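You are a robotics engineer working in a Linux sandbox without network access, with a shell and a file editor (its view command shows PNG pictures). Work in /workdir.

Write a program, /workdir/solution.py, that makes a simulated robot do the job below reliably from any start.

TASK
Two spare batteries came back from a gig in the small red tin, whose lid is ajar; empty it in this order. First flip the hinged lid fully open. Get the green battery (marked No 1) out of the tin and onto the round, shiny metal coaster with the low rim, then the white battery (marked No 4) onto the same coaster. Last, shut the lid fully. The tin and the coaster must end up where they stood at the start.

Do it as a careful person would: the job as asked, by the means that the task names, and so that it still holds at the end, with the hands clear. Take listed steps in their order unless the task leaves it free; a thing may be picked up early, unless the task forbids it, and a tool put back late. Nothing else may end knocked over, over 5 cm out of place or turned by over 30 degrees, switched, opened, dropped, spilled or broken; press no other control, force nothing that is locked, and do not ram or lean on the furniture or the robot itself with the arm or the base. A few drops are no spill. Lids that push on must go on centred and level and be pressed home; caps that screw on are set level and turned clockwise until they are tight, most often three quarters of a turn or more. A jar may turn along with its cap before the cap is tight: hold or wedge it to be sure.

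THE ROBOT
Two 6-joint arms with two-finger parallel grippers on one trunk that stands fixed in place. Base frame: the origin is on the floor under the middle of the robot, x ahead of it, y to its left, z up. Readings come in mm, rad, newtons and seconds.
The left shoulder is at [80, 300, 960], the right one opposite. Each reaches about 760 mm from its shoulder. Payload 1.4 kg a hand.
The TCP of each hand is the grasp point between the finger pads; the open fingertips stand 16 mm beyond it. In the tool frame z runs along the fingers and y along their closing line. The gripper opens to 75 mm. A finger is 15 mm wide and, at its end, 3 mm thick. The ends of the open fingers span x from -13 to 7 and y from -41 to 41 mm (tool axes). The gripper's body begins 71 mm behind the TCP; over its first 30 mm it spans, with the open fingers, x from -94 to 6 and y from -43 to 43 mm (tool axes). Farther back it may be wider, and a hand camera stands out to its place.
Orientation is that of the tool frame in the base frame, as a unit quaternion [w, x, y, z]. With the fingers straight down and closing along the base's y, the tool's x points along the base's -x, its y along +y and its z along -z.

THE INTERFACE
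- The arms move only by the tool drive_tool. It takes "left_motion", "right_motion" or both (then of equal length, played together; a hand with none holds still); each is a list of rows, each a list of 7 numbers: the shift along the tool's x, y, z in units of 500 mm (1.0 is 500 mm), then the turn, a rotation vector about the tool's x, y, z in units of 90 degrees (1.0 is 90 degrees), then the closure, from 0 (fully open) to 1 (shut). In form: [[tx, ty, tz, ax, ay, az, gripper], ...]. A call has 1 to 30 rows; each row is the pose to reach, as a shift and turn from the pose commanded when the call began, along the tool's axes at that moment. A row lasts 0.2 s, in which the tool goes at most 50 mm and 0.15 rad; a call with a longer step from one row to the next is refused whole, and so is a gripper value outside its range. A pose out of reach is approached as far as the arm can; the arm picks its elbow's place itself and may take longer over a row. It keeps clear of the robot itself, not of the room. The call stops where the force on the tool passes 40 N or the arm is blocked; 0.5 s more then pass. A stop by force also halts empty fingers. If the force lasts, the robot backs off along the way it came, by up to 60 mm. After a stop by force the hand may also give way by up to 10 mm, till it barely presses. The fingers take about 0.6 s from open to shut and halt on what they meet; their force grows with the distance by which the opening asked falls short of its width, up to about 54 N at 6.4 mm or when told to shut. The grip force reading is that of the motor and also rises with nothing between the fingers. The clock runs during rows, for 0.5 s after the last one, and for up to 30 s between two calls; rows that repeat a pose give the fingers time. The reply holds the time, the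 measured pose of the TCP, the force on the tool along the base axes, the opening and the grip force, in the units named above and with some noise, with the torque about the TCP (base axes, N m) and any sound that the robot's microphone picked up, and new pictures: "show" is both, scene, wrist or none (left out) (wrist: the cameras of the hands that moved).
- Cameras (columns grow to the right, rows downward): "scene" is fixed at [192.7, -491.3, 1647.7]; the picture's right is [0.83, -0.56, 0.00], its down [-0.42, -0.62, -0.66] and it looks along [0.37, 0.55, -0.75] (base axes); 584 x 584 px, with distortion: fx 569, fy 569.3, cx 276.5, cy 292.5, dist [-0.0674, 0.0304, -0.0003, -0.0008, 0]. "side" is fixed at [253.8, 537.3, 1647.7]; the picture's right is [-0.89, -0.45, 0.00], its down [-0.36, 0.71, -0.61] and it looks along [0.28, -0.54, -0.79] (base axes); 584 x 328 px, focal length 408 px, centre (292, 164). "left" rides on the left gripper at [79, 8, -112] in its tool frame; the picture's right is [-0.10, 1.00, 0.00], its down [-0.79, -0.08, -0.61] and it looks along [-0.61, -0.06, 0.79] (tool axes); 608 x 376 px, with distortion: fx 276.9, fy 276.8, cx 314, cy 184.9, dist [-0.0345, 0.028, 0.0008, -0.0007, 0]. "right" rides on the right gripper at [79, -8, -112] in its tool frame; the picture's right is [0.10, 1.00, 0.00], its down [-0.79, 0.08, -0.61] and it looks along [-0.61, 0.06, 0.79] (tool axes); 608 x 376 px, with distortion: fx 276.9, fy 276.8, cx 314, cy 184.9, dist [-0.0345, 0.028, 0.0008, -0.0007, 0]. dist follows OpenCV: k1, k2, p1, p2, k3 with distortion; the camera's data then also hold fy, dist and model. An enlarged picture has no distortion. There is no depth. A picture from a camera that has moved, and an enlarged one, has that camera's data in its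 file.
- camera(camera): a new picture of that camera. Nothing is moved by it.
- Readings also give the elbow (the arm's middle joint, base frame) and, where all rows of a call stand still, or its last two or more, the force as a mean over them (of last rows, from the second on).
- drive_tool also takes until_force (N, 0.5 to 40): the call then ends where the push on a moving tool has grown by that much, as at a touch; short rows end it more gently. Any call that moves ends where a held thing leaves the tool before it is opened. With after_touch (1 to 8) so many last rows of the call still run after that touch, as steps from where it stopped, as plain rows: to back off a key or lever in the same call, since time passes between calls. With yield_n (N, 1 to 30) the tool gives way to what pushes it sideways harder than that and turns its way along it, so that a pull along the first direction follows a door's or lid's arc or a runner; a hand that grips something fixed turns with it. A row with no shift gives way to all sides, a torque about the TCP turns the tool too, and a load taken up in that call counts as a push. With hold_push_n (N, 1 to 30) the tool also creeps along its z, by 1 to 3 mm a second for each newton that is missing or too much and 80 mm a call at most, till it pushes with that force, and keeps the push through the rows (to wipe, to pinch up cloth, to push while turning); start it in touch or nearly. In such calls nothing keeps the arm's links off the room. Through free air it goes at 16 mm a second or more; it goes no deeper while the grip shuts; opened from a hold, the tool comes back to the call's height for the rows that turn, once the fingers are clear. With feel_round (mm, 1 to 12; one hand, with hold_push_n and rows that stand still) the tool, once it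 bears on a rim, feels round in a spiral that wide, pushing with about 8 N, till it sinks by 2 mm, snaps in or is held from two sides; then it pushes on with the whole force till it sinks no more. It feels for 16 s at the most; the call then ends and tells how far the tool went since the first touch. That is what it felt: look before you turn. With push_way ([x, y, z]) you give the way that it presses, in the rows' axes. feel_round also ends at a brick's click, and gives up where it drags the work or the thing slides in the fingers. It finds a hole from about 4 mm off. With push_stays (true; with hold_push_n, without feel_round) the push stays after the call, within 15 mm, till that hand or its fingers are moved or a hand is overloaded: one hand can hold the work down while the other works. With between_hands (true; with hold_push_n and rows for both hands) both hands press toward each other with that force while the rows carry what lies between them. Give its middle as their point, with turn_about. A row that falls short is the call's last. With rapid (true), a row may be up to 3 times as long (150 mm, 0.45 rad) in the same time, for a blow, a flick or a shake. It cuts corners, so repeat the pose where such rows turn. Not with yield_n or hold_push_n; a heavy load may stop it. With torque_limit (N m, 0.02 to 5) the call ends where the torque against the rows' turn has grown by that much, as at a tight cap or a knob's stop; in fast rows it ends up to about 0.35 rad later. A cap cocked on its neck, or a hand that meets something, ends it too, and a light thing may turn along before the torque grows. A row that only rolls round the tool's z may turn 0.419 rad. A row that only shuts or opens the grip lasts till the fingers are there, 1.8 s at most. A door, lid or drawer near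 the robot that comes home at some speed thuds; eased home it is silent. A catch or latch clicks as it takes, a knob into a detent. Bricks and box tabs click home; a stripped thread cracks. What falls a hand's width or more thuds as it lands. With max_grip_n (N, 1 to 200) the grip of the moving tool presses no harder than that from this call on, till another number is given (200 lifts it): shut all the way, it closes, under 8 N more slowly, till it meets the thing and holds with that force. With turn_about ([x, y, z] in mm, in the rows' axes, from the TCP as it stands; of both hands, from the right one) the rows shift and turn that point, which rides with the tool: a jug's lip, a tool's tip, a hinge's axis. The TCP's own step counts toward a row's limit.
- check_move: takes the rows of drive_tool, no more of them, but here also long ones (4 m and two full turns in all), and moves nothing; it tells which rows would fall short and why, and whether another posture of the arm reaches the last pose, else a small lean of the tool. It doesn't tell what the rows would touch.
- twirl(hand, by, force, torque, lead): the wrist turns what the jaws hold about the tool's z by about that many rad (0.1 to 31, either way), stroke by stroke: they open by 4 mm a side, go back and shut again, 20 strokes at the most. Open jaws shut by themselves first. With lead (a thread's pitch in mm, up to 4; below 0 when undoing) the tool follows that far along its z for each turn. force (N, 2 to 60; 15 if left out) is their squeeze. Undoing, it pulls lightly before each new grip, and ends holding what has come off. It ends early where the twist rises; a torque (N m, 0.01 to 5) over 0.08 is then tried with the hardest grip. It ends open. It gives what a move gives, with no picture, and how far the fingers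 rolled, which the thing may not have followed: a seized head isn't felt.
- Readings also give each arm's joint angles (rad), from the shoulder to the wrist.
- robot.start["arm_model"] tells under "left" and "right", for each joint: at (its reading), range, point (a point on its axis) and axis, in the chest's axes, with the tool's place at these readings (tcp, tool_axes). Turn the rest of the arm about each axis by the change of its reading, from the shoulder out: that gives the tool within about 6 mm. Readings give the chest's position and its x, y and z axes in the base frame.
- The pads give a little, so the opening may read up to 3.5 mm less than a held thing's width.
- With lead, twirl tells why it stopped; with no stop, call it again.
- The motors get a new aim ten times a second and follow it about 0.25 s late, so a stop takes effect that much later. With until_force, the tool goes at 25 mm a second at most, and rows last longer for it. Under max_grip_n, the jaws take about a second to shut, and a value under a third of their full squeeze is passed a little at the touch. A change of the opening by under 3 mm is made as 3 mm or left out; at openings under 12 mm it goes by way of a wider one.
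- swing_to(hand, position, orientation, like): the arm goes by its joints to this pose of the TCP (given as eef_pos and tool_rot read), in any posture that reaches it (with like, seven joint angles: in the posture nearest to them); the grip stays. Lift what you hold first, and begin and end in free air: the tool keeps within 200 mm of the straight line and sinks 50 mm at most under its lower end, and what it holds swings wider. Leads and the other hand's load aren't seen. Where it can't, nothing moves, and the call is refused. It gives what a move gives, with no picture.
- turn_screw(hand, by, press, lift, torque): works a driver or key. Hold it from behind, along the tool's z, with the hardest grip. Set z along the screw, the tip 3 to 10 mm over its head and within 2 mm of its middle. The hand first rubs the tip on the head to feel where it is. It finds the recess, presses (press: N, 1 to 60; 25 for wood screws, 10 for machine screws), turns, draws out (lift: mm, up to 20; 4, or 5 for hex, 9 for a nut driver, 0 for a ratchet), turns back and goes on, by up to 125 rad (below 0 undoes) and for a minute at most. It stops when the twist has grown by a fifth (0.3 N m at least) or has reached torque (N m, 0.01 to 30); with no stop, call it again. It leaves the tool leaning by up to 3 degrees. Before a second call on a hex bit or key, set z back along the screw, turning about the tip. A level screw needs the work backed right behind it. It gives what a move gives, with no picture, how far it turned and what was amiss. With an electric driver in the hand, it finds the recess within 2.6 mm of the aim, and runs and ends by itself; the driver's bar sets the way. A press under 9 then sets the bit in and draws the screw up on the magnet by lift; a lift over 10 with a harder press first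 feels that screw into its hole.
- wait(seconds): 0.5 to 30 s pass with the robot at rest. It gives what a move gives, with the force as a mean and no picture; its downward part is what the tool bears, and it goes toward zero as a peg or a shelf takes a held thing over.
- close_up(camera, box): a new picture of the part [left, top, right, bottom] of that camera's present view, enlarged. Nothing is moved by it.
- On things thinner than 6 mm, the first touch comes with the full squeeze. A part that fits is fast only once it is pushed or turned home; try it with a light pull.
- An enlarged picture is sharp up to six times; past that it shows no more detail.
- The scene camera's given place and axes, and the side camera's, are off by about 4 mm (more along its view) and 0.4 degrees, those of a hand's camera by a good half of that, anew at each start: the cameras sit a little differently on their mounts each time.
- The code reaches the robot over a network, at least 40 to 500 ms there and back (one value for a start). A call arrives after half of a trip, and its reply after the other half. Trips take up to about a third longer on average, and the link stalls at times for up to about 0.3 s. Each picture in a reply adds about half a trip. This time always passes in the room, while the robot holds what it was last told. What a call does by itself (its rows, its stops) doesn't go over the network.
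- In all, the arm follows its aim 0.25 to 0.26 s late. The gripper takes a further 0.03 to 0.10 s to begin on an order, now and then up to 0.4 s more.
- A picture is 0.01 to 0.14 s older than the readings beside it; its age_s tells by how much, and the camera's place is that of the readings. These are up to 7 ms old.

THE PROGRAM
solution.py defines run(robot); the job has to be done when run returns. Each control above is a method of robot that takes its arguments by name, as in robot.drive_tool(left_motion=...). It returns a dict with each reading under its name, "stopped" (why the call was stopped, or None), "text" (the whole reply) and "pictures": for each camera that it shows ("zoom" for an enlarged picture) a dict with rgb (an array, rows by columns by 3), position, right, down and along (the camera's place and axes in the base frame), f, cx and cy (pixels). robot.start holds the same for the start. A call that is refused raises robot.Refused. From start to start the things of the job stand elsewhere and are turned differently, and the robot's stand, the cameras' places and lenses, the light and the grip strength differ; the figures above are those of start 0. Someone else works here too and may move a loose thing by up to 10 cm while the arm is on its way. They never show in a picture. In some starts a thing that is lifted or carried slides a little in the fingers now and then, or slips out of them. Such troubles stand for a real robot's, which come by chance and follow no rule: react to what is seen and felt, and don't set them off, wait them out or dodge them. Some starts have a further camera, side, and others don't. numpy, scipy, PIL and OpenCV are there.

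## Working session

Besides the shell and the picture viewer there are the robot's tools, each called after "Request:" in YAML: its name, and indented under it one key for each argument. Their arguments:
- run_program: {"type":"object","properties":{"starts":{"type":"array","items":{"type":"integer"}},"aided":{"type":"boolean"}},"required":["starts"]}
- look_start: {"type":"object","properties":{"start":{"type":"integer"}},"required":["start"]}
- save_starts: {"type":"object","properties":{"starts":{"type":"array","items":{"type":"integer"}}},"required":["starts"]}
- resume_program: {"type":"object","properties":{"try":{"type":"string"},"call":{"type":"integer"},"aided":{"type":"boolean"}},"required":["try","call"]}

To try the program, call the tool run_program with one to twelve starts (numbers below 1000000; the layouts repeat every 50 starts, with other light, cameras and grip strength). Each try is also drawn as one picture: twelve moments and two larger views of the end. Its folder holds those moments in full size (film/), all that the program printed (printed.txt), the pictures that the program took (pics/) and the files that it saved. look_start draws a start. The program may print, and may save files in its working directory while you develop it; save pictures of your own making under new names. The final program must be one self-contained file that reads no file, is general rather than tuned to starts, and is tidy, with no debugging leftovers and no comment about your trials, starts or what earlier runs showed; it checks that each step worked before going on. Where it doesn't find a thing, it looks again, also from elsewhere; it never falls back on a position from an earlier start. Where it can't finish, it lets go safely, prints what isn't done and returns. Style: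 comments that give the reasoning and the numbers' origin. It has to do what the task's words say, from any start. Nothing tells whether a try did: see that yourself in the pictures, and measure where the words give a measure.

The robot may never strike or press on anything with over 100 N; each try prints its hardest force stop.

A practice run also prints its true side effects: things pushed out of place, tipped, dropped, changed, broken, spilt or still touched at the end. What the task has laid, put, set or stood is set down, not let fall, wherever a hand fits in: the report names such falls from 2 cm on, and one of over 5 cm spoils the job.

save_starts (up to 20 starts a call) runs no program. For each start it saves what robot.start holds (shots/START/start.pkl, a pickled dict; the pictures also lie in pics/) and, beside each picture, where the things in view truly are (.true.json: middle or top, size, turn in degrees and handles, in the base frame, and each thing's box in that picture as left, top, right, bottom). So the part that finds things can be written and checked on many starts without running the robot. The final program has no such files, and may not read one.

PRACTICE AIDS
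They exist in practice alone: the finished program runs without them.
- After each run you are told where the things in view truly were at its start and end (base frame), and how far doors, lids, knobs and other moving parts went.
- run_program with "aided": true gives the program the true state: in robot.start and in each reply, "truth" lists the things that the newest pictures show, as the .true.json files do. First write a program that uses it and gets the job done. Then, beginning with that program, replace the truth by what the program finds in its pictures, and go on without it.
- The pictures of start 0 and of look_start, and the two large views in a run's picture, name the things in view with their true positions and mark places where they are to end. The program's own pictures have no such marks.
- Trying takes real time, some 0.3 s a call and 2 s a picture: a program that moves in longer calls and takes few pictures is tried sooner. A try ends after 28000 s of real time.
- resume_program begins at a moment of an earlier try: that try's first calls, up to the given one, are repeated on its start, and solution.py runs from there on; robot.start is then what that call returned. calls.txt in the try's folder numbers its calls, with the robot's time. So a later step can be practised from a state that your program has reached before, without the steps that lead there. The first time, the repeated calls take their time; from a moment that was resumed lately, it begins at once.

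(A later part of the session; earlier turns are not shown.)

```bash
cd /workdir/dev; cat p5.py
```

```text
# ------------------------------------------------------------------------------ the job

THINGS = {"tin": (TIN, tin_candidates), "coaster": (COASTER, coaster_candidates)}
LID_FORCE, BATTERY_FORCE = 10, 30           # N; a battery weighs 0.25 N and its can is steel
ATTEMPTS = 8                                # for each step; a relay and its check alone take three


class Job:
    def __init__(self, robot):
        self.robot = robot
        self.arms = {hand: Arm(robot, hand) for hand in SIDE}
        self.active = self.arms["left"]         # the arm that moved last
        self.fixed_cameras = [camera for camera in ("scene", "side") if camera in robot.start["pictures"]]
        self.estimate = Estimate.initial()
        self.batteries = {}                     # those that are known to lie somewhere, by colour
        self.lid_guesses = [LID_AJAR]

    @property
    def x(self):
        return self.estimate.x

    def obstacles(self):
        return obstacles(self.x, self.batteries.values())

    def others(self, colour):
        return [battery for other, battery in self.batteries.items() if other != colour]

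    def middle(self, thing):
        return np.r_[self.x[TIN], self.x[DESK] + 25] if thing == "tin" else coaster_centre(self.x) + COASTER_TOP * UP

    # ---- moving

    def take_over(self, arm):
        """Only one arm is over the desk at a time. On its first call it rises and checks its camera."""
        if arm is not self.active:
            self.park(self.active)
        self.active = arm
        if not arm.raised:
            views = [self.view(arm.hand, self.robot.start["pictures"][arm.hand])]
            arm.rise_to_home()
            arm.mount = calibrate_mount(arm.hand, views + [self.picture(arm.hand)])

    def travel(self, arm, q, room=15.0):
        via = plan_route(self.x, arm.hand, arm.q, q, max(arm.width, 0), self.obstacles(), arm.held, room)
        arm.follow(via[1:], CARRYING if arm.held else FAST)

    def park(self, arm):
        if arm.raised and norm(arm.miss(arm.home)) > 25:
            self.travel(arm, arm.home, 25.0)

    def home_in(self, arm, place, relative, rise=0.0):
        """Take the hand to `rise` mm over a pose given in a place's frame, and correct it by sight.

        Returns the joint readings for the pose itself.
        """
        def goal():
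            return joints_for(self.x, arm.hand, frame_of(self.x, place) @ relative)

        self.travel(arm, lifted(arm.hand, goal(), rise), 8.0 if arm.held else 15.0)
        for _ in range(3):
            if place in THINGS and not self.confirm(place, arm.hand):
                raise Mishap(f"the {place} is not where it was")
            q = lifted(arm.hand, goal(), rise)
            off = norm(arm.miss(q)[:2])
            arm.settle(q)
            if off < 2.5:
                break
        return goal()

    # ---- looking

    def view(self, camera, picture):
        if camera in self.fixed_cameras:
            given = pose(np.stack([picture[axis] for axis in ("right", "down", "along")], 1), picture["position"])
            return View(camera, picture, lambda x: nudge(x[ERRORS[camera]], given[:3, 3]) @ given)
        arm = self.arms[camera]
        q, mount = arm.q, arm.mount
        view = View(camera, picture, lambda x: true_pose(x, camera, q) @ mount)
        parts = [*finger_slices(arm.width).reshape(2, -1, 3), corners(*BODY)] + ([arm.held.hull()] if arm.held else [])
        return view.without(carry(inv(mount), part) for part in parts)

    def picture(self, camera):
        return self.view(camera, self.robot.camera(camera=camera)["pictures"][camera])

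    def close_up(self, camera, point, radius):
        """An enlarged picture of what lies within the radius of a point."""
        whole = self.view(camera, self.robot.start["pictures"][camera])      # only for its geometry
        size = np.array(whole.free.shape[::-1])
        half = size * np.clip(radius * whole.scale(self.x, point) / size[1], 1 / 12, 1 / 2)
        centre = np.clip(whole.project(self.x, point[None])[0], half, size - half)
        box = [int(edge) for edge in (*(centre - half), *(centre + half))]
        return self.view(camera, self.robot.close_up(camera=camera, box=box)["pictures"]["zoom"])

    def fit(self, thing, view, prior, any_yaw=False):
        if view.camera in SIDE:
            prior = prior.loosened(ERRORS[view.camera], ARM_DRIFT)
        if thing == "coaster":
            hulls = [carry(inv(view.place(self.x)), battery.hull()) for battery in self.batteries.values()]
            fitted, quality = fit_coaster(view.without(hulls), prior)
        else:
            yaws = prior.x[YAW] + deg(np.arange(0, 360, 15) if any_yaw else [0])
            fitted, quality = fit_tin(view, prior, yaws, self.lid_guesses)
        return fitted, quality, prior.surprise(fitted)

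    def adopt(self, fitted):
        """Take over a new estimate; the batteries go along with what they lie on."""
        for colour, battery in self.batteries.items():
            place = place_of(self.x, battery.centre)
            self.batteries[colour] = battery.moved(frame_of(fitted.x, place) @ inv(frame_of(self.x, place)))
        self.estimate = fitted

    def confirm(self, thing, camera, least=0.55):
        """Refine the estimate with a close-up and return it. None if the thing is not where it was."""
        view = self.close_up(camera, self.middle(thing), 75)
        fitted, quality, surprise = self.fit(thing, view, self.estimate)
        if quality < least or surprise > 6:
            return None
        self.adopt(fitted)
        if thing == "tin":
            self.lid_guesses = [self.x[LID]]
        return view

    def overviews(self):
        """Pictures to search in: first those to be had without moving, then the hands' from over the desk."""
        for camera in [self.active.hand] * self.active.raised + self.fixed_cameras:
            yield self.picture(camera)
        for ahead, hand in itertools.product((540, 660), SIDE):
            self.go_look(self.arms[hand], np.array([ahead, 60 * SIDE[hand], self.x[DESK]]), 110)
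            yield self.picture(hand)

    def search(self, thing):
        index, candidates = THINGS[thing]
        for view in self.overviews():
            unknown = self.estimate.loosened(index, [100, 100])
            if thing == "tin":
                unknown = unknown.loosened([YAW, LID], [1, 1])
            for _, place in candidates(view, self.x):
                close = self.close_up(view.camera, np.r_[place, self.x[DESK] + 15], 90)
                fitted, quality, _ = self.fit(thing, close, unknown.with_values(index, place), any_yaw=True)
                if quality > 0.7:
                    return self.adopt(fitted)
        raise Failed(f"the {thing} was not found")

    def go_look(self, arm, target, room):
        self.take_over(arm)
        cost, T = plan_look(self.x, arm.hand, arm.q, target, self.obstacles(), room)
        if np.isfinite(cost):
            arm.closure = 0.0
            self.travel(arm, joints_for(self.x, arm.hand, T), room)

    def inspect(self, thing, arm):
        """Measure a thing with a hand's camera, searching for it if it has been moved. Returns the picture."""
        for _ in range(3):
            # Till the arm's error is known, the hand may be 25 mm from where it seems to be.
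            unsure = np.trace(self.estimate.P[np.ix_(ERRORS[arm.hand], ERRORS[arm.hand])][3:6, 3:6]) > deg(3)**2
            self.go_look(arm, self.middle(thing), 45 if unsure else 20)
            view = self.confirm(thing, arm.hand, 0.7)
            if view:
                return view
            self.search(thing)
        raise Failed(f"the {thing} could not be measured")

    def spot(self, colour, view, place, around, radius):
        """Whether the picture shows the battery lying at this place. What is known of it is set right."""
        known = self.batteries.get(colour)
        battery, score = find_battery(view, self.x, colour, around, radius, known.axis if known else None)
        if score > LEAST_SCORE[colour] and place_of(self.x, battery.centre) == place:
            self.batteries[colour] = battery
            return True
        if known and place_of(self.x, known.centre) == place:
            del self.batteries[colour]
        return False

    def examine(self, thing, arm):
        """Measure the tin or the coaster and the batteries that lie there."""
        view = self.inspect(thing, arm)
        for colour in PAINT:
            if colour not in self.batteries or place_of(self.x, self.batteries[colour].centre) == thing:
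                self.spot(colour, view, thing, self.middle(thing), 35)

    def spot_on_mat(self, colour, arm, around):
        self.go_look(arm, around, 30)
        return self.spot(colour, self.close_up(arm.hand, around, 80), "mat", around, 55)

    def locate(self, colour, arm):
        """Measure a battery with a hand's camera: where it should be, else wherever it has got to."""
        expected = place_of(self.x, self.batteries[colour].centre) if colour in self.batteries else "tin"
        if expected == "mat" and self.spot_on_mat(colour, arm, self.batteries[colour].centre):
            return
        for thing in sorted(THINGS, key=lambda thing: thing != expected):
            self.examine(thing, arm)
            if colour in self.batteries:
                return
        between = np.r_[(self.x[TIN] + self.x[COASTER]) / 2, self.x[DESK]]
        for view in self.overviews():
            if view.camera in self.fixed_cameras:
                view = self.close_up(view.camera, between, 220)
            if self.spot(colour, view, "mat", between, 220) and self.spot_on_mat(colour, arm, self.batteries[colour].centre):
                return
        raise Mishap(f"the {colour} battery was not found")

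    def survey(self):
        for thing in THINGS:
            self.search(thing)
            for camera in self.fixed_cameras:
                self.confirm(thing, camera, 0.7)
        return True

    # ---- the lid

    def swing_lid(self, goal, beyond):
        """True once the lid is seen at the goal angle; otherwise it gets a push toward it."""
        plans = {hand: plan_stroke(self.x, hand, self.batteries.values(), goal, beyond)[0] for hand in SIDE}
        arm = self.arms[min(plans, key=plans.get)] if abs(self.x[LID] - goal) > deg(3) else self.active
        self.inspect("tin", arm)
        if abs(self.x[LID] - goal) < deg(3):
            return True
        cost, path = plan_stroke(self.x, arm.hand, self.batteries.values(), goal, beyond)
        if not np.isfinite(cost):
            raise Mishap("there is no way to push the lid")
        path = inv(tin_frame(self.x)) @ path
        arm.set_opening(0.0, max_grip_n=LID_FORCE)
        self.home_in(arm, "tin", path[0])
        via = joints_for(self.x, arm.hand, tin_frame(self.x) @ path)
        self.lid_guesses = np.linspace(self.x[LID], goal, 5)
        self.estimate = self.estimate.loosened([*TIN, YAW, LID], [3, 3, deg(3), 1])
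        arm.follow(via[1:4], SLOW)
        arm.settle(via[3])
        arm.follow(via[4:-4], SLOW)
        self.estimate = self.estimate.with_values(LID, goal)
        arm.follow(via[-4:], SLOW)
        return False

    # ---- the batteries

    def move_battery(self, colour):
        """True once the battery is seen lying on the coaster; otherwise it is brought one leg nearer."""
        self.locate(colour, self.active)
        if well_on_coaster(self.x, self.batteries[colour]):
            return True
        hand, grip_pose, spots = plan_carry(self.x, self.batteries[colour], self.others(colour))
        arm = self.arms[hand]
        # The hand that does it has to see both ends of the way itself.
        self.examine("coaster", arm)
        self.locate(colour, arm)
        self.pick(arm, colour, grip_pose)
        for _ in range(3):
            try:
                return self.lay(arm, colour, grip_pose, spots)
            except Mishap as mishap:
                if not arm.holds_battery():
                    raise
                print("Trying again:", mishap)
                self.back_off()
                self.search("coaster")
        raise Failed(f"the {colour} battery could not be laid down")

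    def pick(self, arm, colour, grip_pose):
        battery = self.batteries[colour]
        cost, T, width = plan_pick(self.x, arm.hand, grip_pose, battery, self.others(colour))
        if not np.isfinite(cost):
            raise Mishap(f"there is no way to take the {colour} battery")
        place = place_of(self.x, battery.centre)
        arm.set_opening(width)
        q = self.home_in(arm, place, inv(frame_of(self.x, place)) @ T, HOVER)
        arm.sink_to(q, 1.0)
        arm.set_opening(0.0, max_grip_n=BATTERY_FORCE)
        if place == "tin":
            self.estimate = self.estimate.loosened([*TIN, YAW], [2, 2, deg(2)])
        if not arm.holds_battery():
            arm.set_opening(width)
            raise Mishap(f"the fingers closed to {arm.width:.0f} mm instead of on the {colour} battery")
        arm.held = held_by(grip_pose)
        arm.held.axis *= np.sign(arm.held.moved(T).axis @ battery.axis)         # which end has the cap
        del self.batteries[colour]
        arm.follow([lifted(arm.hand, q, HOVER)], SLOW)

    def lay(self, arm, colour, grip_pose, spots):
        cost, T = plan_release(self.x, arm.hand, grip_pose, *spots(self.x), self.others(colour))
        if not np.isfinite(cost):
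            raise Mishap(f"there is no way to lay the {colour} battery down")
        place = place_of(self.x, arm.held.moved(T).centre)
        q = self.home_in(arm, place, inv(frame_of(self.x, place)) @ T, HOVER)
        if not arm.holds_battery():
            raise Mishap(f"the {colour} battery slipped out of the fingers")
        arm.sink_to(q, 2.0)
        arm.set_opening(RELEASE_WIDTH)
        self.robot.wait(seconds=1.0)            # for the battery to come to rest between the fingers
        self.batteries[colour], arm.held = arm.held.moved(true_pose(self.x, arm.hand, q)), None
        arm.follow([lifted(arm.hand, q, HOVER)], SLOW)
        return False

    # ---- when things go wrong

    def back_off(self):
        arm = self.active
        if not arm.holds_battery():
            arm.held = None
        if arm.raised and true_pose(self.x, arm.hand, arm.q)[2, 3] < self.x[DESK] + 60:
            arm.follow([lifted(arm.hand, arm.q, 25.0)], SLOW)

    def repeat(self, step):
        """Run a step, which looks before it acts, till it sees that it is done."""
        for _ in range(ATTEMPTS):
            try:
                if step():
                    return
            except Mishap as mishap:
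                print("Trying again:", mishap)
                self.back_off()
        raise Failed("it went wrong too often")


def run(robot):
    job = Job(robot)
    steps = [("find the tin and the coaster", job.survey),
             ("open the lid", lambda: job.swing_lid(LID_STOP, 1.5)),
             ("lay the green battery on the coaster", lambda: job.move_battery("green")),
             ("lay the white battery on the coaster", lambda: job.move_battery("white")),
             ("shut the lid", lambda: job.swing_lid(0.0, 3.0))]
    try:
        while steps:
            job.repeat(steps[0][1])
            print("Done:", steps.pop(0)[0])
    except (Failed, Mishap, robot.Refused) as reason:
        print(f"Stopped, as {reason}. Not done:", "; ".join(name for name, _ in steps))
    job.park(job.active)
```

```bash
cd /workdir/dev; cat p3.py p4.py
```

```text
# ----------------------------------------------------------------------------- planning
# Planners return true poses. Costs are in rough units: 1 is a slight drawback, 10 a risk.

def joints_for(x, hand, T):
    """The joint readings at which the tool really is at T."""
    error = x[ERRORS[hand]]
    return joints(hand, inv(nudge(error[6:], arm_base(hand))) @ T) - error[:6]


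def lifted(hand, q, height):
    """The tool raised by the shoulder alone: always in reach, and near the desk it is straight up."""
    out = norm((forward(hand, q)[..., :3, 3] - arm_base(hand))[..., :2]) - SHOULDER_OUT
    return q - np.asarray(height / out)[..., None] * np.eye(6)[1]


def bearing(hand, point):
    x, y = point[:2] - arm_base(hand)[:2]
    return np.arctan2(y, x)


def box_skin(box, step):
    """Points on a box's faces; a box thinner than a third of the step gets one layer."""
    axes = [np.linspace(a, b, int(np.ceil((b - a) / step)) + 1) if b - a > step / 3 else [(a + b) / 2]
            for a, b in box.T]
    points = np.stack(grid(*axes), 1)
    return points[np.any([np.isin(points[:, i], (axis[0], axis[-1])) for i, axis in enumerate(axes)], 0)]


TIN_WALLS = np.array([p for p in box_skin(TIN_BOX, 5.0) if (np.abs(p[:2]) == TIN_BOX[1, :2]).any()])
LID_SKIN = np.vstack([box_skin(box, 5.0) for box in LID_BOXES])


def lid_balls(x, angle):
    return with_radius(carry(tin_frame(x) @ lid_frame(angle), LID_SKIN), 0.6)


def obstacles(x, batteries=(), with_lid=True):
    """The tin and the batteries as balls. The coaster counts as a raised part of the floor."""
    balls = [with_radius(carry(tin_frame(x), TIN_WALLS), 0.5)]
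    return np.vstack(balls + [lid_balls(x, x[LID])] * with_lid + [battery.balls() for battery in batteries])


def headroom(x, T, balls):
    """How high the lowest of some balls that ride on the tool is above what lies under it."""
    points = carry(T, balls[:, :3])
    return (points[..., 2] - balls[:, 3] - floor_under(x, points)).min(-1)


def gap(hand, width, T, balls, held=None):
    """Least distance from the hand, and the battery that it holds, to the balls."""
    points = ((balls[:, :3] - T[..., None, :3, 3]) @ T[..., :3, :3]).astype(np.float32)
    distance = hand_distance(hand, width, points)
    if held:
        distance = np.minimum(distance, held.distance(points))
    return (distance - balls[:, 3]).min(-1)


def clearance(x, hand, width, T, balls, held=None):
    outline = np.vstack([finger_outline(width), bulk_outline(hand)] + ([held.balls()] if held else []))
    return np.minimum(gap(hand, width, T, balls, held), headroom(x, T, outline))


def squeeze(room, scale):
    """The cost of having only this much room: 10 at none, and not allowed below that."""
    return np.where(room >= 0, 10 * np.exp(-np.maximum(room, 0) / scale), np.inf)


def strain(x, hand, T):
    """The cost of nearing a joint's limit, which leaves no room to correct the pose."""
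    q = joints_for(x, hand, T)
    return 0.5 * squeeze(np.minimum(q - JOINT_LOW, JOINT_HIGH - q).min(-1), 0.12)


def cheapest(cost, slow_cost, most=600):
    """The least total and its index. The slow part is only worked out where it can matter."""
    order = np.argsort(cost)[:most]
    best = np.inf, 0
    for k in range(0, len(order), 40):
        index = order[k:k + 40]
        if cost[index[0]] >= best[0]:
            break
        total = cost[index] + slow_cost(index)
        best = min(best, (total.min(), index[total.argmin()]))
    return best


def fill_in(hand, via, step):
    """Joint angles along straight lines through the via points, one for each row of a move."""
    path = []
    for a, b in zip(via, via[1:]):
        T = forward(hand, np.linspace(a, b, 9))
        parts = inv(T[:-1]) @ T[1:]
        # 0.11 rad a row leaves room for corrections under the limit of 0.15.
        count = int(8 * max(norm(parts[:, :3, 3]).max() / step, norm(to_rotvec(parts[:, :3, :3])).max() / 0.11)) + 1
        path += list(np.linspace(a, b, count + 1)[1:])


def plan_route(x, hand, start, end, width, balls, held, room):
    """Via points for the lowest way that keeps `room` mm clear, or as much as its ends have."""
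    best = -np.inf, None
    for rise, fall in sorted(itertools.product((0, 15, 35, 70, 120), repeat=2), key=sum):
        via = [start, lifted(hand, start, rise), lifted(hand, end, fall), end]
        T = true_pose(x, hand, np.vstack([start, fill_in(hand, via, 10.0)]))
        free = clearance(x, hand, width, T, balls, held)
        need = np.minimum(*(free[k] - 1 + 0.25 * norm(T[:, :3, 3] - T[k, :3, 3]) for k in (0, -1)))
        best = max(best, ((free - np.minimum(need, room)).min(), via), key=lambda way: way[0])
        if best[0] >= 0:
            break
    return best[1]


def plan_look(x, hand, q, target, balls, room):
    """A pose from which the hand's camera sees the target well, past the fingers and the lid."""
    heading, lean, roll, distance = grid(deg(np.arange(-40, 41, 20)), deg(np.arange(0, 81, 10)),
                                         deg(np.arange(-100, 101, 25)), [190, 230, 280, 350, 420])
    R = attitude(bearing(hand, target) + heading, lean, roll)
    mount = camera_mount(hand)
    # 18 degrees above the picture's middle: the fingers fill its lower half.
    sight = R @ (mount[:3, :3] @ [0, -np.sin(deg(18)), np.cos(deg(18))])
    eye = target - distance[:, None] * sight
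    T = pose(R, eye - R @ mount[:3, 3])
    hidden = hits_box(tin_frame(x) @ lid_frame(x[LID]), LID_BOXES[0] * 1.2, target, -sight) & (x[LID] > deg(60))
    cost = (strain(x, hand, T) + 8 * (1 + sight[:, 2]) + distance / 80 + 10 * hidden
            + 0.4 * np.abs(joints_for(x, hand, T) - q).sum(1)
            + 0.1 * np.maximum(T[:, 0, 3] - target[0], 0))       # things stand at the back of the desk
    total, k = cheapest(cost + squeeze(headroom(x, T, finger_outline(FULL_WIDTH)) - room, 5),
                        lambda i: squeeze(clearance(x, hand, FULL_WIDTH, T[i], balls) - room, 5))
    return total, T[k]


def finger_skin():
    """Points on the last 40 mm of the shut fingers."""
    z, across, side = grid(np.arange(16, -25, -2.5), np.linspace(0, 1, 6), [-1, 1])
    flare, thick = np.interp(z, FINGER_Z, FINGER_FLARE), np.interp(z, FINGER_Z, FINGER_THICK)
    return np.stack([FINGER_EDGE + across * (flare - FINGER_EDGE), side * thick, z], 1)


def plan_stroke(x, hand, batteries, goal, beyond):
    """Poses that turn the lid to the goal angle with the shut fingers, and `beyond` mm further.

    The hand keeps its attitude while its tip follows one spot of the lid round the hinge.
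    It comes and goes along its own axis: being tapered, the fingers touch nothing that way.
    """
    way = np.sign(goal - x[LID])                   # opening pushes from inside, shutting from outside
    angles = np.linspace(x[LID], goal, 2 + int(abs(goal - x[LID]) / deg(13)))
    lids = tin_frame(x) @ lid_frame(angles)
    # The spots lie at least 12 mm inside the lid's edges, so that the tip can't slip off.
    heading, lean, roll, along, lever = grid(deg(np.arange(-45, 46, 15)), deg(np.arange(10, 81, 10)),
                                             deg(np.arange(-100, 101, 25)), [-34, -17, 0, 17, 34], [44, 52])
    R = attitude(bearing(hand, x[TIN]) + heading, lean, roll)
    T = pose(R, carry(lids, np.stack([along, -lever, 0 * lever], 1)) - R @ FINGERTIP)
    keep = np.isfinite(strain(x, hand, T[[0, -1]]).max(0)) & (headroom(x, T[[0, -1]], bulk_outline(hand)).min(0) > 0)
    T, along, lever = T[:, keep], along[keep], lever[keep]

    # Back each pose off along the lid's normal till the fingers just touch the lid.
    depth = np.zeros(T.shape[:2])
    for k, lid in enumerate(lids):
        skin = carry(inv(lid) @ T[k], finger_skin())
        for low, high in LID_BOXES:
            over = ((skin[..., :2] > low[:2] - 1.2) & (skin[..., :2] < high[:2] + 1.2)).all(-1)
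            face = low[2] if way > 0 else high[2]
            depth[k] = np.maximum(depth[k], (over * way * (skin[..., 2] - face)).max(-1))
    push = way * lids[:, None, :3, 2]
    T = shifted(T, -depth[..., None] * push)
    stand_off = 4.0
    near = shifted(T, -stand_off * push)
    back = [pose(np.eye(3), [0, 0, -k]) for k in (15, 30, 50)]
    coming, going = ([near[k]] + [near[k] @ shift for shift in back] for k in (0, -1))
    path = np.array([*coming[::-1], *T[:-1], shifted(T[-1], beyond * push[-1]), *going])
    fixed = obstacles(x, batteries, with_lid=False)

    def slow_cost(i):
        # Standing off should open a like gap; where it doesn't, the touch is a glancing one.
        loose = np.min([gap(hand, 0, near[k, i], lid_balls(x, angles[k])) for k in (0, len(angles) // 2, -1)], 0)
        outside = np.minimum(*(gap(hand, 0, path[k, i], lid_balls(x, angles[k])) for k in (0, -1)))
        free = gap(hand, 0, path[[1, 2, 3, 4, 5, -6, -5], :][:, i], fixed).min(0)
        return squeeze(loose - 1, 2) + squeeze(free - 1, 3) + squeeze(outside - 6, 5)

    cost = (strain(x, hand, path).max(0) + squeeze(headroom(x, path, bulk_outline(hand)).min(0), 6)
            + 0.15 * depth.max(0) + 0.15 * depth[-1] + np.abs(along) / 40 + 60 / lever)
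    total, k = cheapest(cost, slow_cost)
    return total, path[:, k] if np.isfinite(total) else None


PAD = np.array([0.0, 0.0, 10.0])        # the middle of the fingers' contact with a lying battery
RELEASE_WIDTH = 16.3                    # the least that the jaws open from a battery
HOVER = 30.0                            # clears the tin's wall by 12 mm


def grip(lean, offset):
    """The tool's pose in a battery's frame (x along it, away from the hand), fingertips on the floor.

    The battery's middle sticks out by `offset` beyond the fingers, which adds to the reach.
    """
    R = attitude(0.0, lean)
    return pose(R, [-offset - R[0] @ PAD, 0, -CELL_RADIUS - R[2] @ [FINGER_EDGE, 0, FINGERTIP[2]]])


def held_by(grip_pose):
    return Battery(np.zeros(3), np.eye(3)[0]).moved(inv(grip_pose))


# (cost, pose): upright grips leave the camera most room and view, central ones hold best.
GRIPS = [(abs(lean - 30) / 25 + (offset / 15)**2, grip(deg(lean), offset))
         for lean in (15, 25, 35, 43, 50) for offset in (0, 9, 15, 21)]


def descent(x, hand, T):
    """The poses that the tool passes on its way down to T."""
    return true_pose(x, hand, np.array([lifted(hand, joints_for(x, hand, T), rise) for rise in (0, 8, 18, HOVER)]))


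def plan_pick(x, hand, grip_pose, battery, others):
    """The cost, tool pose and opening for taking a battery with a given grip."""
    # A hand that is a little askew still works: closing turns the battery into line.
    end, skew, width = grid([-1, 1], deg([0, -7, 7, -14, 14, -22, 22]), [20.0, 24.0, 32.0])
    axis = end[:, None] * battery.axis
    pad = (grip_pose[:3, :3] @ PAD + grip_pose[:3, 3])[0]
    R = turn(2, np.arctan2(axis[:, 1], axis[:, 0]) + skew)
    T = pose(R, battery.centre + pad * (axis - R[:, :, 0])) @ grip_pose
    fixed = obstacles(x)

    def slow_cost(i):
        way, opening = descent(x, hand, T[i]), width[i, None]
        cost = squeeze(gap(hand, opening, way, fixed).min(0), 3) + squeeze(gap(hand, opening, T[i], battery.balls()), 1.5)
        for other in others:        # a neighbour rolls aside, so the finger may count on 3 mm of its place
            cost += squeeze(gap(hand, opening, T[i], other.balls()) + 3, 1.5)
        return cost

    total, k = cheapest(strain(x, hand, T) + squeeze(headroom(x, T, bulk_outline(hand)), 4) + 8 * np.abs(skew), slow_cost)
    return total, T[k], width[k]


def plan_release(x, hand, grip_pose, spots, spot_cost, others):
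    """The cost and tool pose for laying a held battery on one of the spots (battery frames).

    Upright, the hand's camera meets the desk before the arm is at full stretch. Twisting the
    hand about the battery adds up to 55 mm of reach, but then the battery rolls some 5 mm down
    the lower finger. Up to 39 degrees the upper fingertip is low enough to stop it.
    """
    k, twist, slope = grid(np.arange(len(spots)), deg([0, -12, 12, -20, 20, -26, 26, -31, 31, -35, 35, -39, 39]),
                           deg([0, -3, -6]))
    roll_way = np.outer(-8 * np.sin(twist), [0, 1, 0])
    T = spots[k] @ pose(turn(1, slope) @ turn(0, twist), roll_way) @ grip_pose
    keep = np.isfinite(strain(x, hand, shifted(T, np.outer(8 * np.abs(twist), UP))))
    T, k, twist, slope = T[keep], k[keep], twist[keep], slope[keep]
    held = held_by(grip_pose)
    tips = with_radius(finger_slices(RELEASE_WIDTH)[:, -1].reshape(-1, 3), 0.0)
    lowest = np.vstack([tips, held.balls()[[0, -1]]])
    fall = floor_under(x, spots[k, :3, 3]) - (carry(T, lowest[:, :3])[..., 2] - lowest[:, 3]).min(1)
    T = shifted(T, fall[:, None] * UP)
    fixed = obstacles(x)

    def slow_cost(i):
        cost = squeeze(gap(hand, RELEASE_WIDTH, descent(x, hand, T[i]), fixed, held).min(0), 3)
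        for other in others:
            cost += squeeze(gap(hand, RELEASE_WIDTH, T[i], other.balls()), 2)
        return cost

    cost = (spot_cost[k] + strain(x, hand, T) + 0.5 * squeeze(headroom(x, T, bulk_outline(hand)), 4)
            + 22 * twist**2 + 12 * np.abs(slope))
    total, best = cheapest(cost, slow_cost)
    return total, T[best] if np.isfinite(total) else None


def coaster_spots(x, hand, others):
    """Places on the coaster and their costs. The first battery takes the far side, to leave room."""
    others = [other for other in others if on_coaster(x, other.centre)]
    askew, along, across = grid(deg(np.arange(-48, 49, 8)), [0, -6, -12, -17, -22],
                                [0, -6, 6, -11, 11, -15, 15, -19, 19] if others else [-8, 8, -12, 12])
    R = turn(2, bearing(hand, x[COASTER]) + askew)
    places = coaster_centre(x) + (COASTER_TOP + CELL_RADIUS) * UP + along[:, None] * R[:, :, 0] + across[:, None] * R[:, :, 1]
    spots = pose(R, places)
    # An end may stick out over the edge by 6 mm at the most.
    cost = squeeze(COASTER_RADIUS + 6 - np.hypot(CELL_HALF - along, across), 4)
    if others:
        balls = Battery(np.zeros(3), np.eye(3)[0]).balls()[:, :3]
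        cost += (across / 18)**2 + squeeze(others[0].distance(carry(spots, balls)).min(1) - CELL_RADIUS - 3, 3)
    else:
        cost += (12 - np.abs(across)) / 3 + np.where(across * askew > 0, np.inf, 0)
    return spots[np.isfinite(cost)], cost[np.isfinite(cost)]


def relay_spots(x, taker, grip_pose):
    """Places on the bare mat near the tin and the coaster from which a hand can take over, and their costs."""
    ahead, aside, yaw = grid(np.arange(-120, 41, 20), np.arange(-100, 101, 25), deg(np.arange(-45, 46, 15)))
    places = (x[TIN] + x[COASTER]) / 2 + np.stack([ahead, aside], 1)
    from_tin, from_coaster = norm(places - x[TIN]), norm(places - x[COASTER])
    # The mat is only known to reach as far toward the robot as the things on it do.
    keep = (from_tin > 95) & (from_coaster > 85) & (places[:, 0] > min(x[TIN][0], x[COASTER][0]) - 45)
    spots = pose(turn(2, yaw), np.column_stack([places, np.full(len(yaw), x[DESK] + CELL_RADIUS)]))[keep]
    takeover = spots @ grip_pose
    cost = 2 * strain(x, taker, takeover) + squeeze(gap(taker, 32, takeover, obstacles(x)) - 5, 12)
    cost += (from_tin + from_coaster)[keep] / 150
    best = np.argsort(cost)[:80]
    return spots[best], cost[best]


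def plan_carry(x, battery, others):
    """The hand, the grip and spots(x) to lay the battery on, for its cheapest way to the coaster.

    Where no hand and grip suit both the tin and the coaster, the first leg ends on the mat.
    """
    hands, grip_costs, grips = zip(*[(hand, *entry) for hand in SIDE for entry in GRIPS])
    picks = np.array([plan_pick(x, hand, g, battery, others)[0] for hand, g in zip(hands, grips)]) + grip_costs
    releases = np.array([plan_release(x, hand, g, *coaster_spots(x, hand, others), others)[0]
                         for hand, g in zip(hands, grips)])
    direct, taker = (picks + releases).argmin(), (releases + grip_costs).argmin()
    # A battery that already lies on the mat is only laid there again if nothing else will do.
    detour = 1000 if place_of(x, battery.centre) == "mat" else 10
    if picks[direct] + releases[direct] < picks.min() + releases[taker] + detour:
        return hands[direct], grips[direct], lambda x: coaster_spots(x, hands[direct], others)
    if not np.isfinite(picks.min() + releases[taker]):
        raise Mishap("the battery or the coaster is out of reach")
    spots = relay_spots(x, hands[taker], grips[taker])
    giver = min(np.argsort(picks)[:8], key=lambda k: picks[k] + plan_release(x, hands[k], grips[k], *spots, others)[0])
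    return hands[giver], grips[giver], lambda x: relay_spots(x, hands[taker], grips[taker])

# ------------------------------------------------------------------------------ one arm

# How far friction keeps each moving joint behind its command, as fitted to the readings.
PLAY = deg([0.17, 0.75, 0.4, 0.2, 0.4, 0.25])
FAST, CARRYING, SLOW = 30.0, 15.0, 5.0      # mm a row: in free air, with a battery, and near things


class Arm:
    """Moves one arm through joint readings, keeping track of the pose it was told to take."""

    def __init__(self, robot, hand):
        self.robot, self.hand = robot, hand
        self.mount = camera_mount(hand)
        self.closure, self.held, self.raised = 0.0, None, False
        self.read(robot.start)
        self.command = self.reading
        # Parked over the place where it starts, which is known to be free, and 130 mm above the desk.
        place = self.reading[:3, 3]
        self.home = joints(hand, pose(attitude(bearing(hand, place), deg(25)), [place[0] + 30, place[1], 1060]))

    def read(self, reply):
        R = Rotation.from_quat(np.roll(reply[self.hand + "_tool_rot"], -1)).as_matrix()
        self.reading = pose(R, np.array(reply[self.hand + "_eef_pos"]))
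        self.q, self.width = joints(self.hand, self.reading), reply[self.hand + "_width"]

    def play(self, commands, **options):
        """Run one row for each commanded pose. Returns why the arm stopped early, if it did."""
        for first in range(0, len(commands), 25):       # 25 rows stay under half a turn
            part = np.array(commands[first:first + 25])
            steps = inv(self.command) @ part
            rows = np.column_stack([steps[:, :3, 3] / 500, to_rotvec(steps[:, :3, :3]) / (np.pi / 2),
                                    np.full(len(part), self.closure)])
            reply = self.robot.drive_tool(**{self.hand + "_motion": rows.tolist()}, **options)
            self.read(reply)
            self.command = self.reading if reply["stopped"] else part[-1]      # a stop resets it
            if reply["stopped"]:
                return reply["stopped"]
        return None

    def anchor(self):
        """Rows only ever shift the last command; an absolute move makes it known exactly."""
        quaternion = np.roll(Rotation.from_matrix(self.command[:3, :3]).as_quat(), 1)
        self.read(self.robot.swing_to(hand=self.hand, position=self.command[:3, 3].tolist(),
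                                      orientation=quaternion.tolist()))

    def follow(self, via, step):
        """Go through the via points, leading each joint by as much as friction holds it back."""
        told = joints(self.hand, self.command)
        lead = np.clip(told - self.q, -deg(1.5), deg(1.5))
        path, last = [told], self.q
        for q in fill_in(self.hand, [self.q, *via], step):
            # A joint at rest keeps the lead that was measured; one that moves takes up its play.
            lead = lead + np.minimum(np.abs(q - last) / PLAY, 1) * (np.sign(q - last) * PLAY - lead)
            # Asked for more than the joints can do, the arm would lose track of its command.
            path.append(np.clip(q + lead, JOINT_LOW - 0.04, JOINT_HIGH + 0.04))
            last = q
        path = [told, *fill_in(self.hand, path, 1.4 * step)]
        # Ease into the end, so that the arm has come to rest when it is read.
        ending = [path[-1] + rest * (path[-2] - path[-1]) for rest in (0.4, 0.1, 0, 0)]
        stopped = self.play(forward(self.hand, np.array(path[1:-1] + ending)))
        if stopped:
            raise Mishap(f"the {self.hand} arm {stopped}")

    def miss(self, q):
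        """What is still lacking from the tool's place to that of the readings q."""
        return forward(self.hand, q)[:3, 3] - self.reading[:3, 3]

    def settle(self, q):
        """Correct to 1.2 mm sideways. The shoulder sticks and slips, so height gets 3 mm."""
        for _ in range(3):
            if norm(self.miss(q) / [1.2, 1.2, 3.0]) > 1:
                self.follow([q], SLOW)

    def sink_to(self, q, deeper):
        """Come down on a pose, aiming some mm deeper to make sure of the touch."""
        self.follow([lifted(self.hand, q, -deeper)], SLOW)
        if self.miss(q)[2] < -6:        # on top of a battery or a wall it would stay 12 mm or more too high
            raise Mishap(f"the {self.hand} hand came down on something")

    def holds_battery(self):
        """The pads give by up to 3.5 mm."""
        return self.closure == 1 and 2 * CELL_RADIUS - 4 < self.width < 2 * CELL_RADIUS + 1.5

    def set_opening(self, width, **options):
        self.closure = 1 - width / FULL_WIDTH
        self.play([self.command] * 2, **options)

    def rise_to_home(self):
        """The hands may start below the desk's edge, so straight up comes first."""
        start = self.command
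        heights = np.arange(0, 1000 - start[2, 3], 20.0)
        self.play([shifted(start, height * UP) for height in heights])
        self.raised = True
        self.follow([self.home], FAST)
        self.anchor()
```

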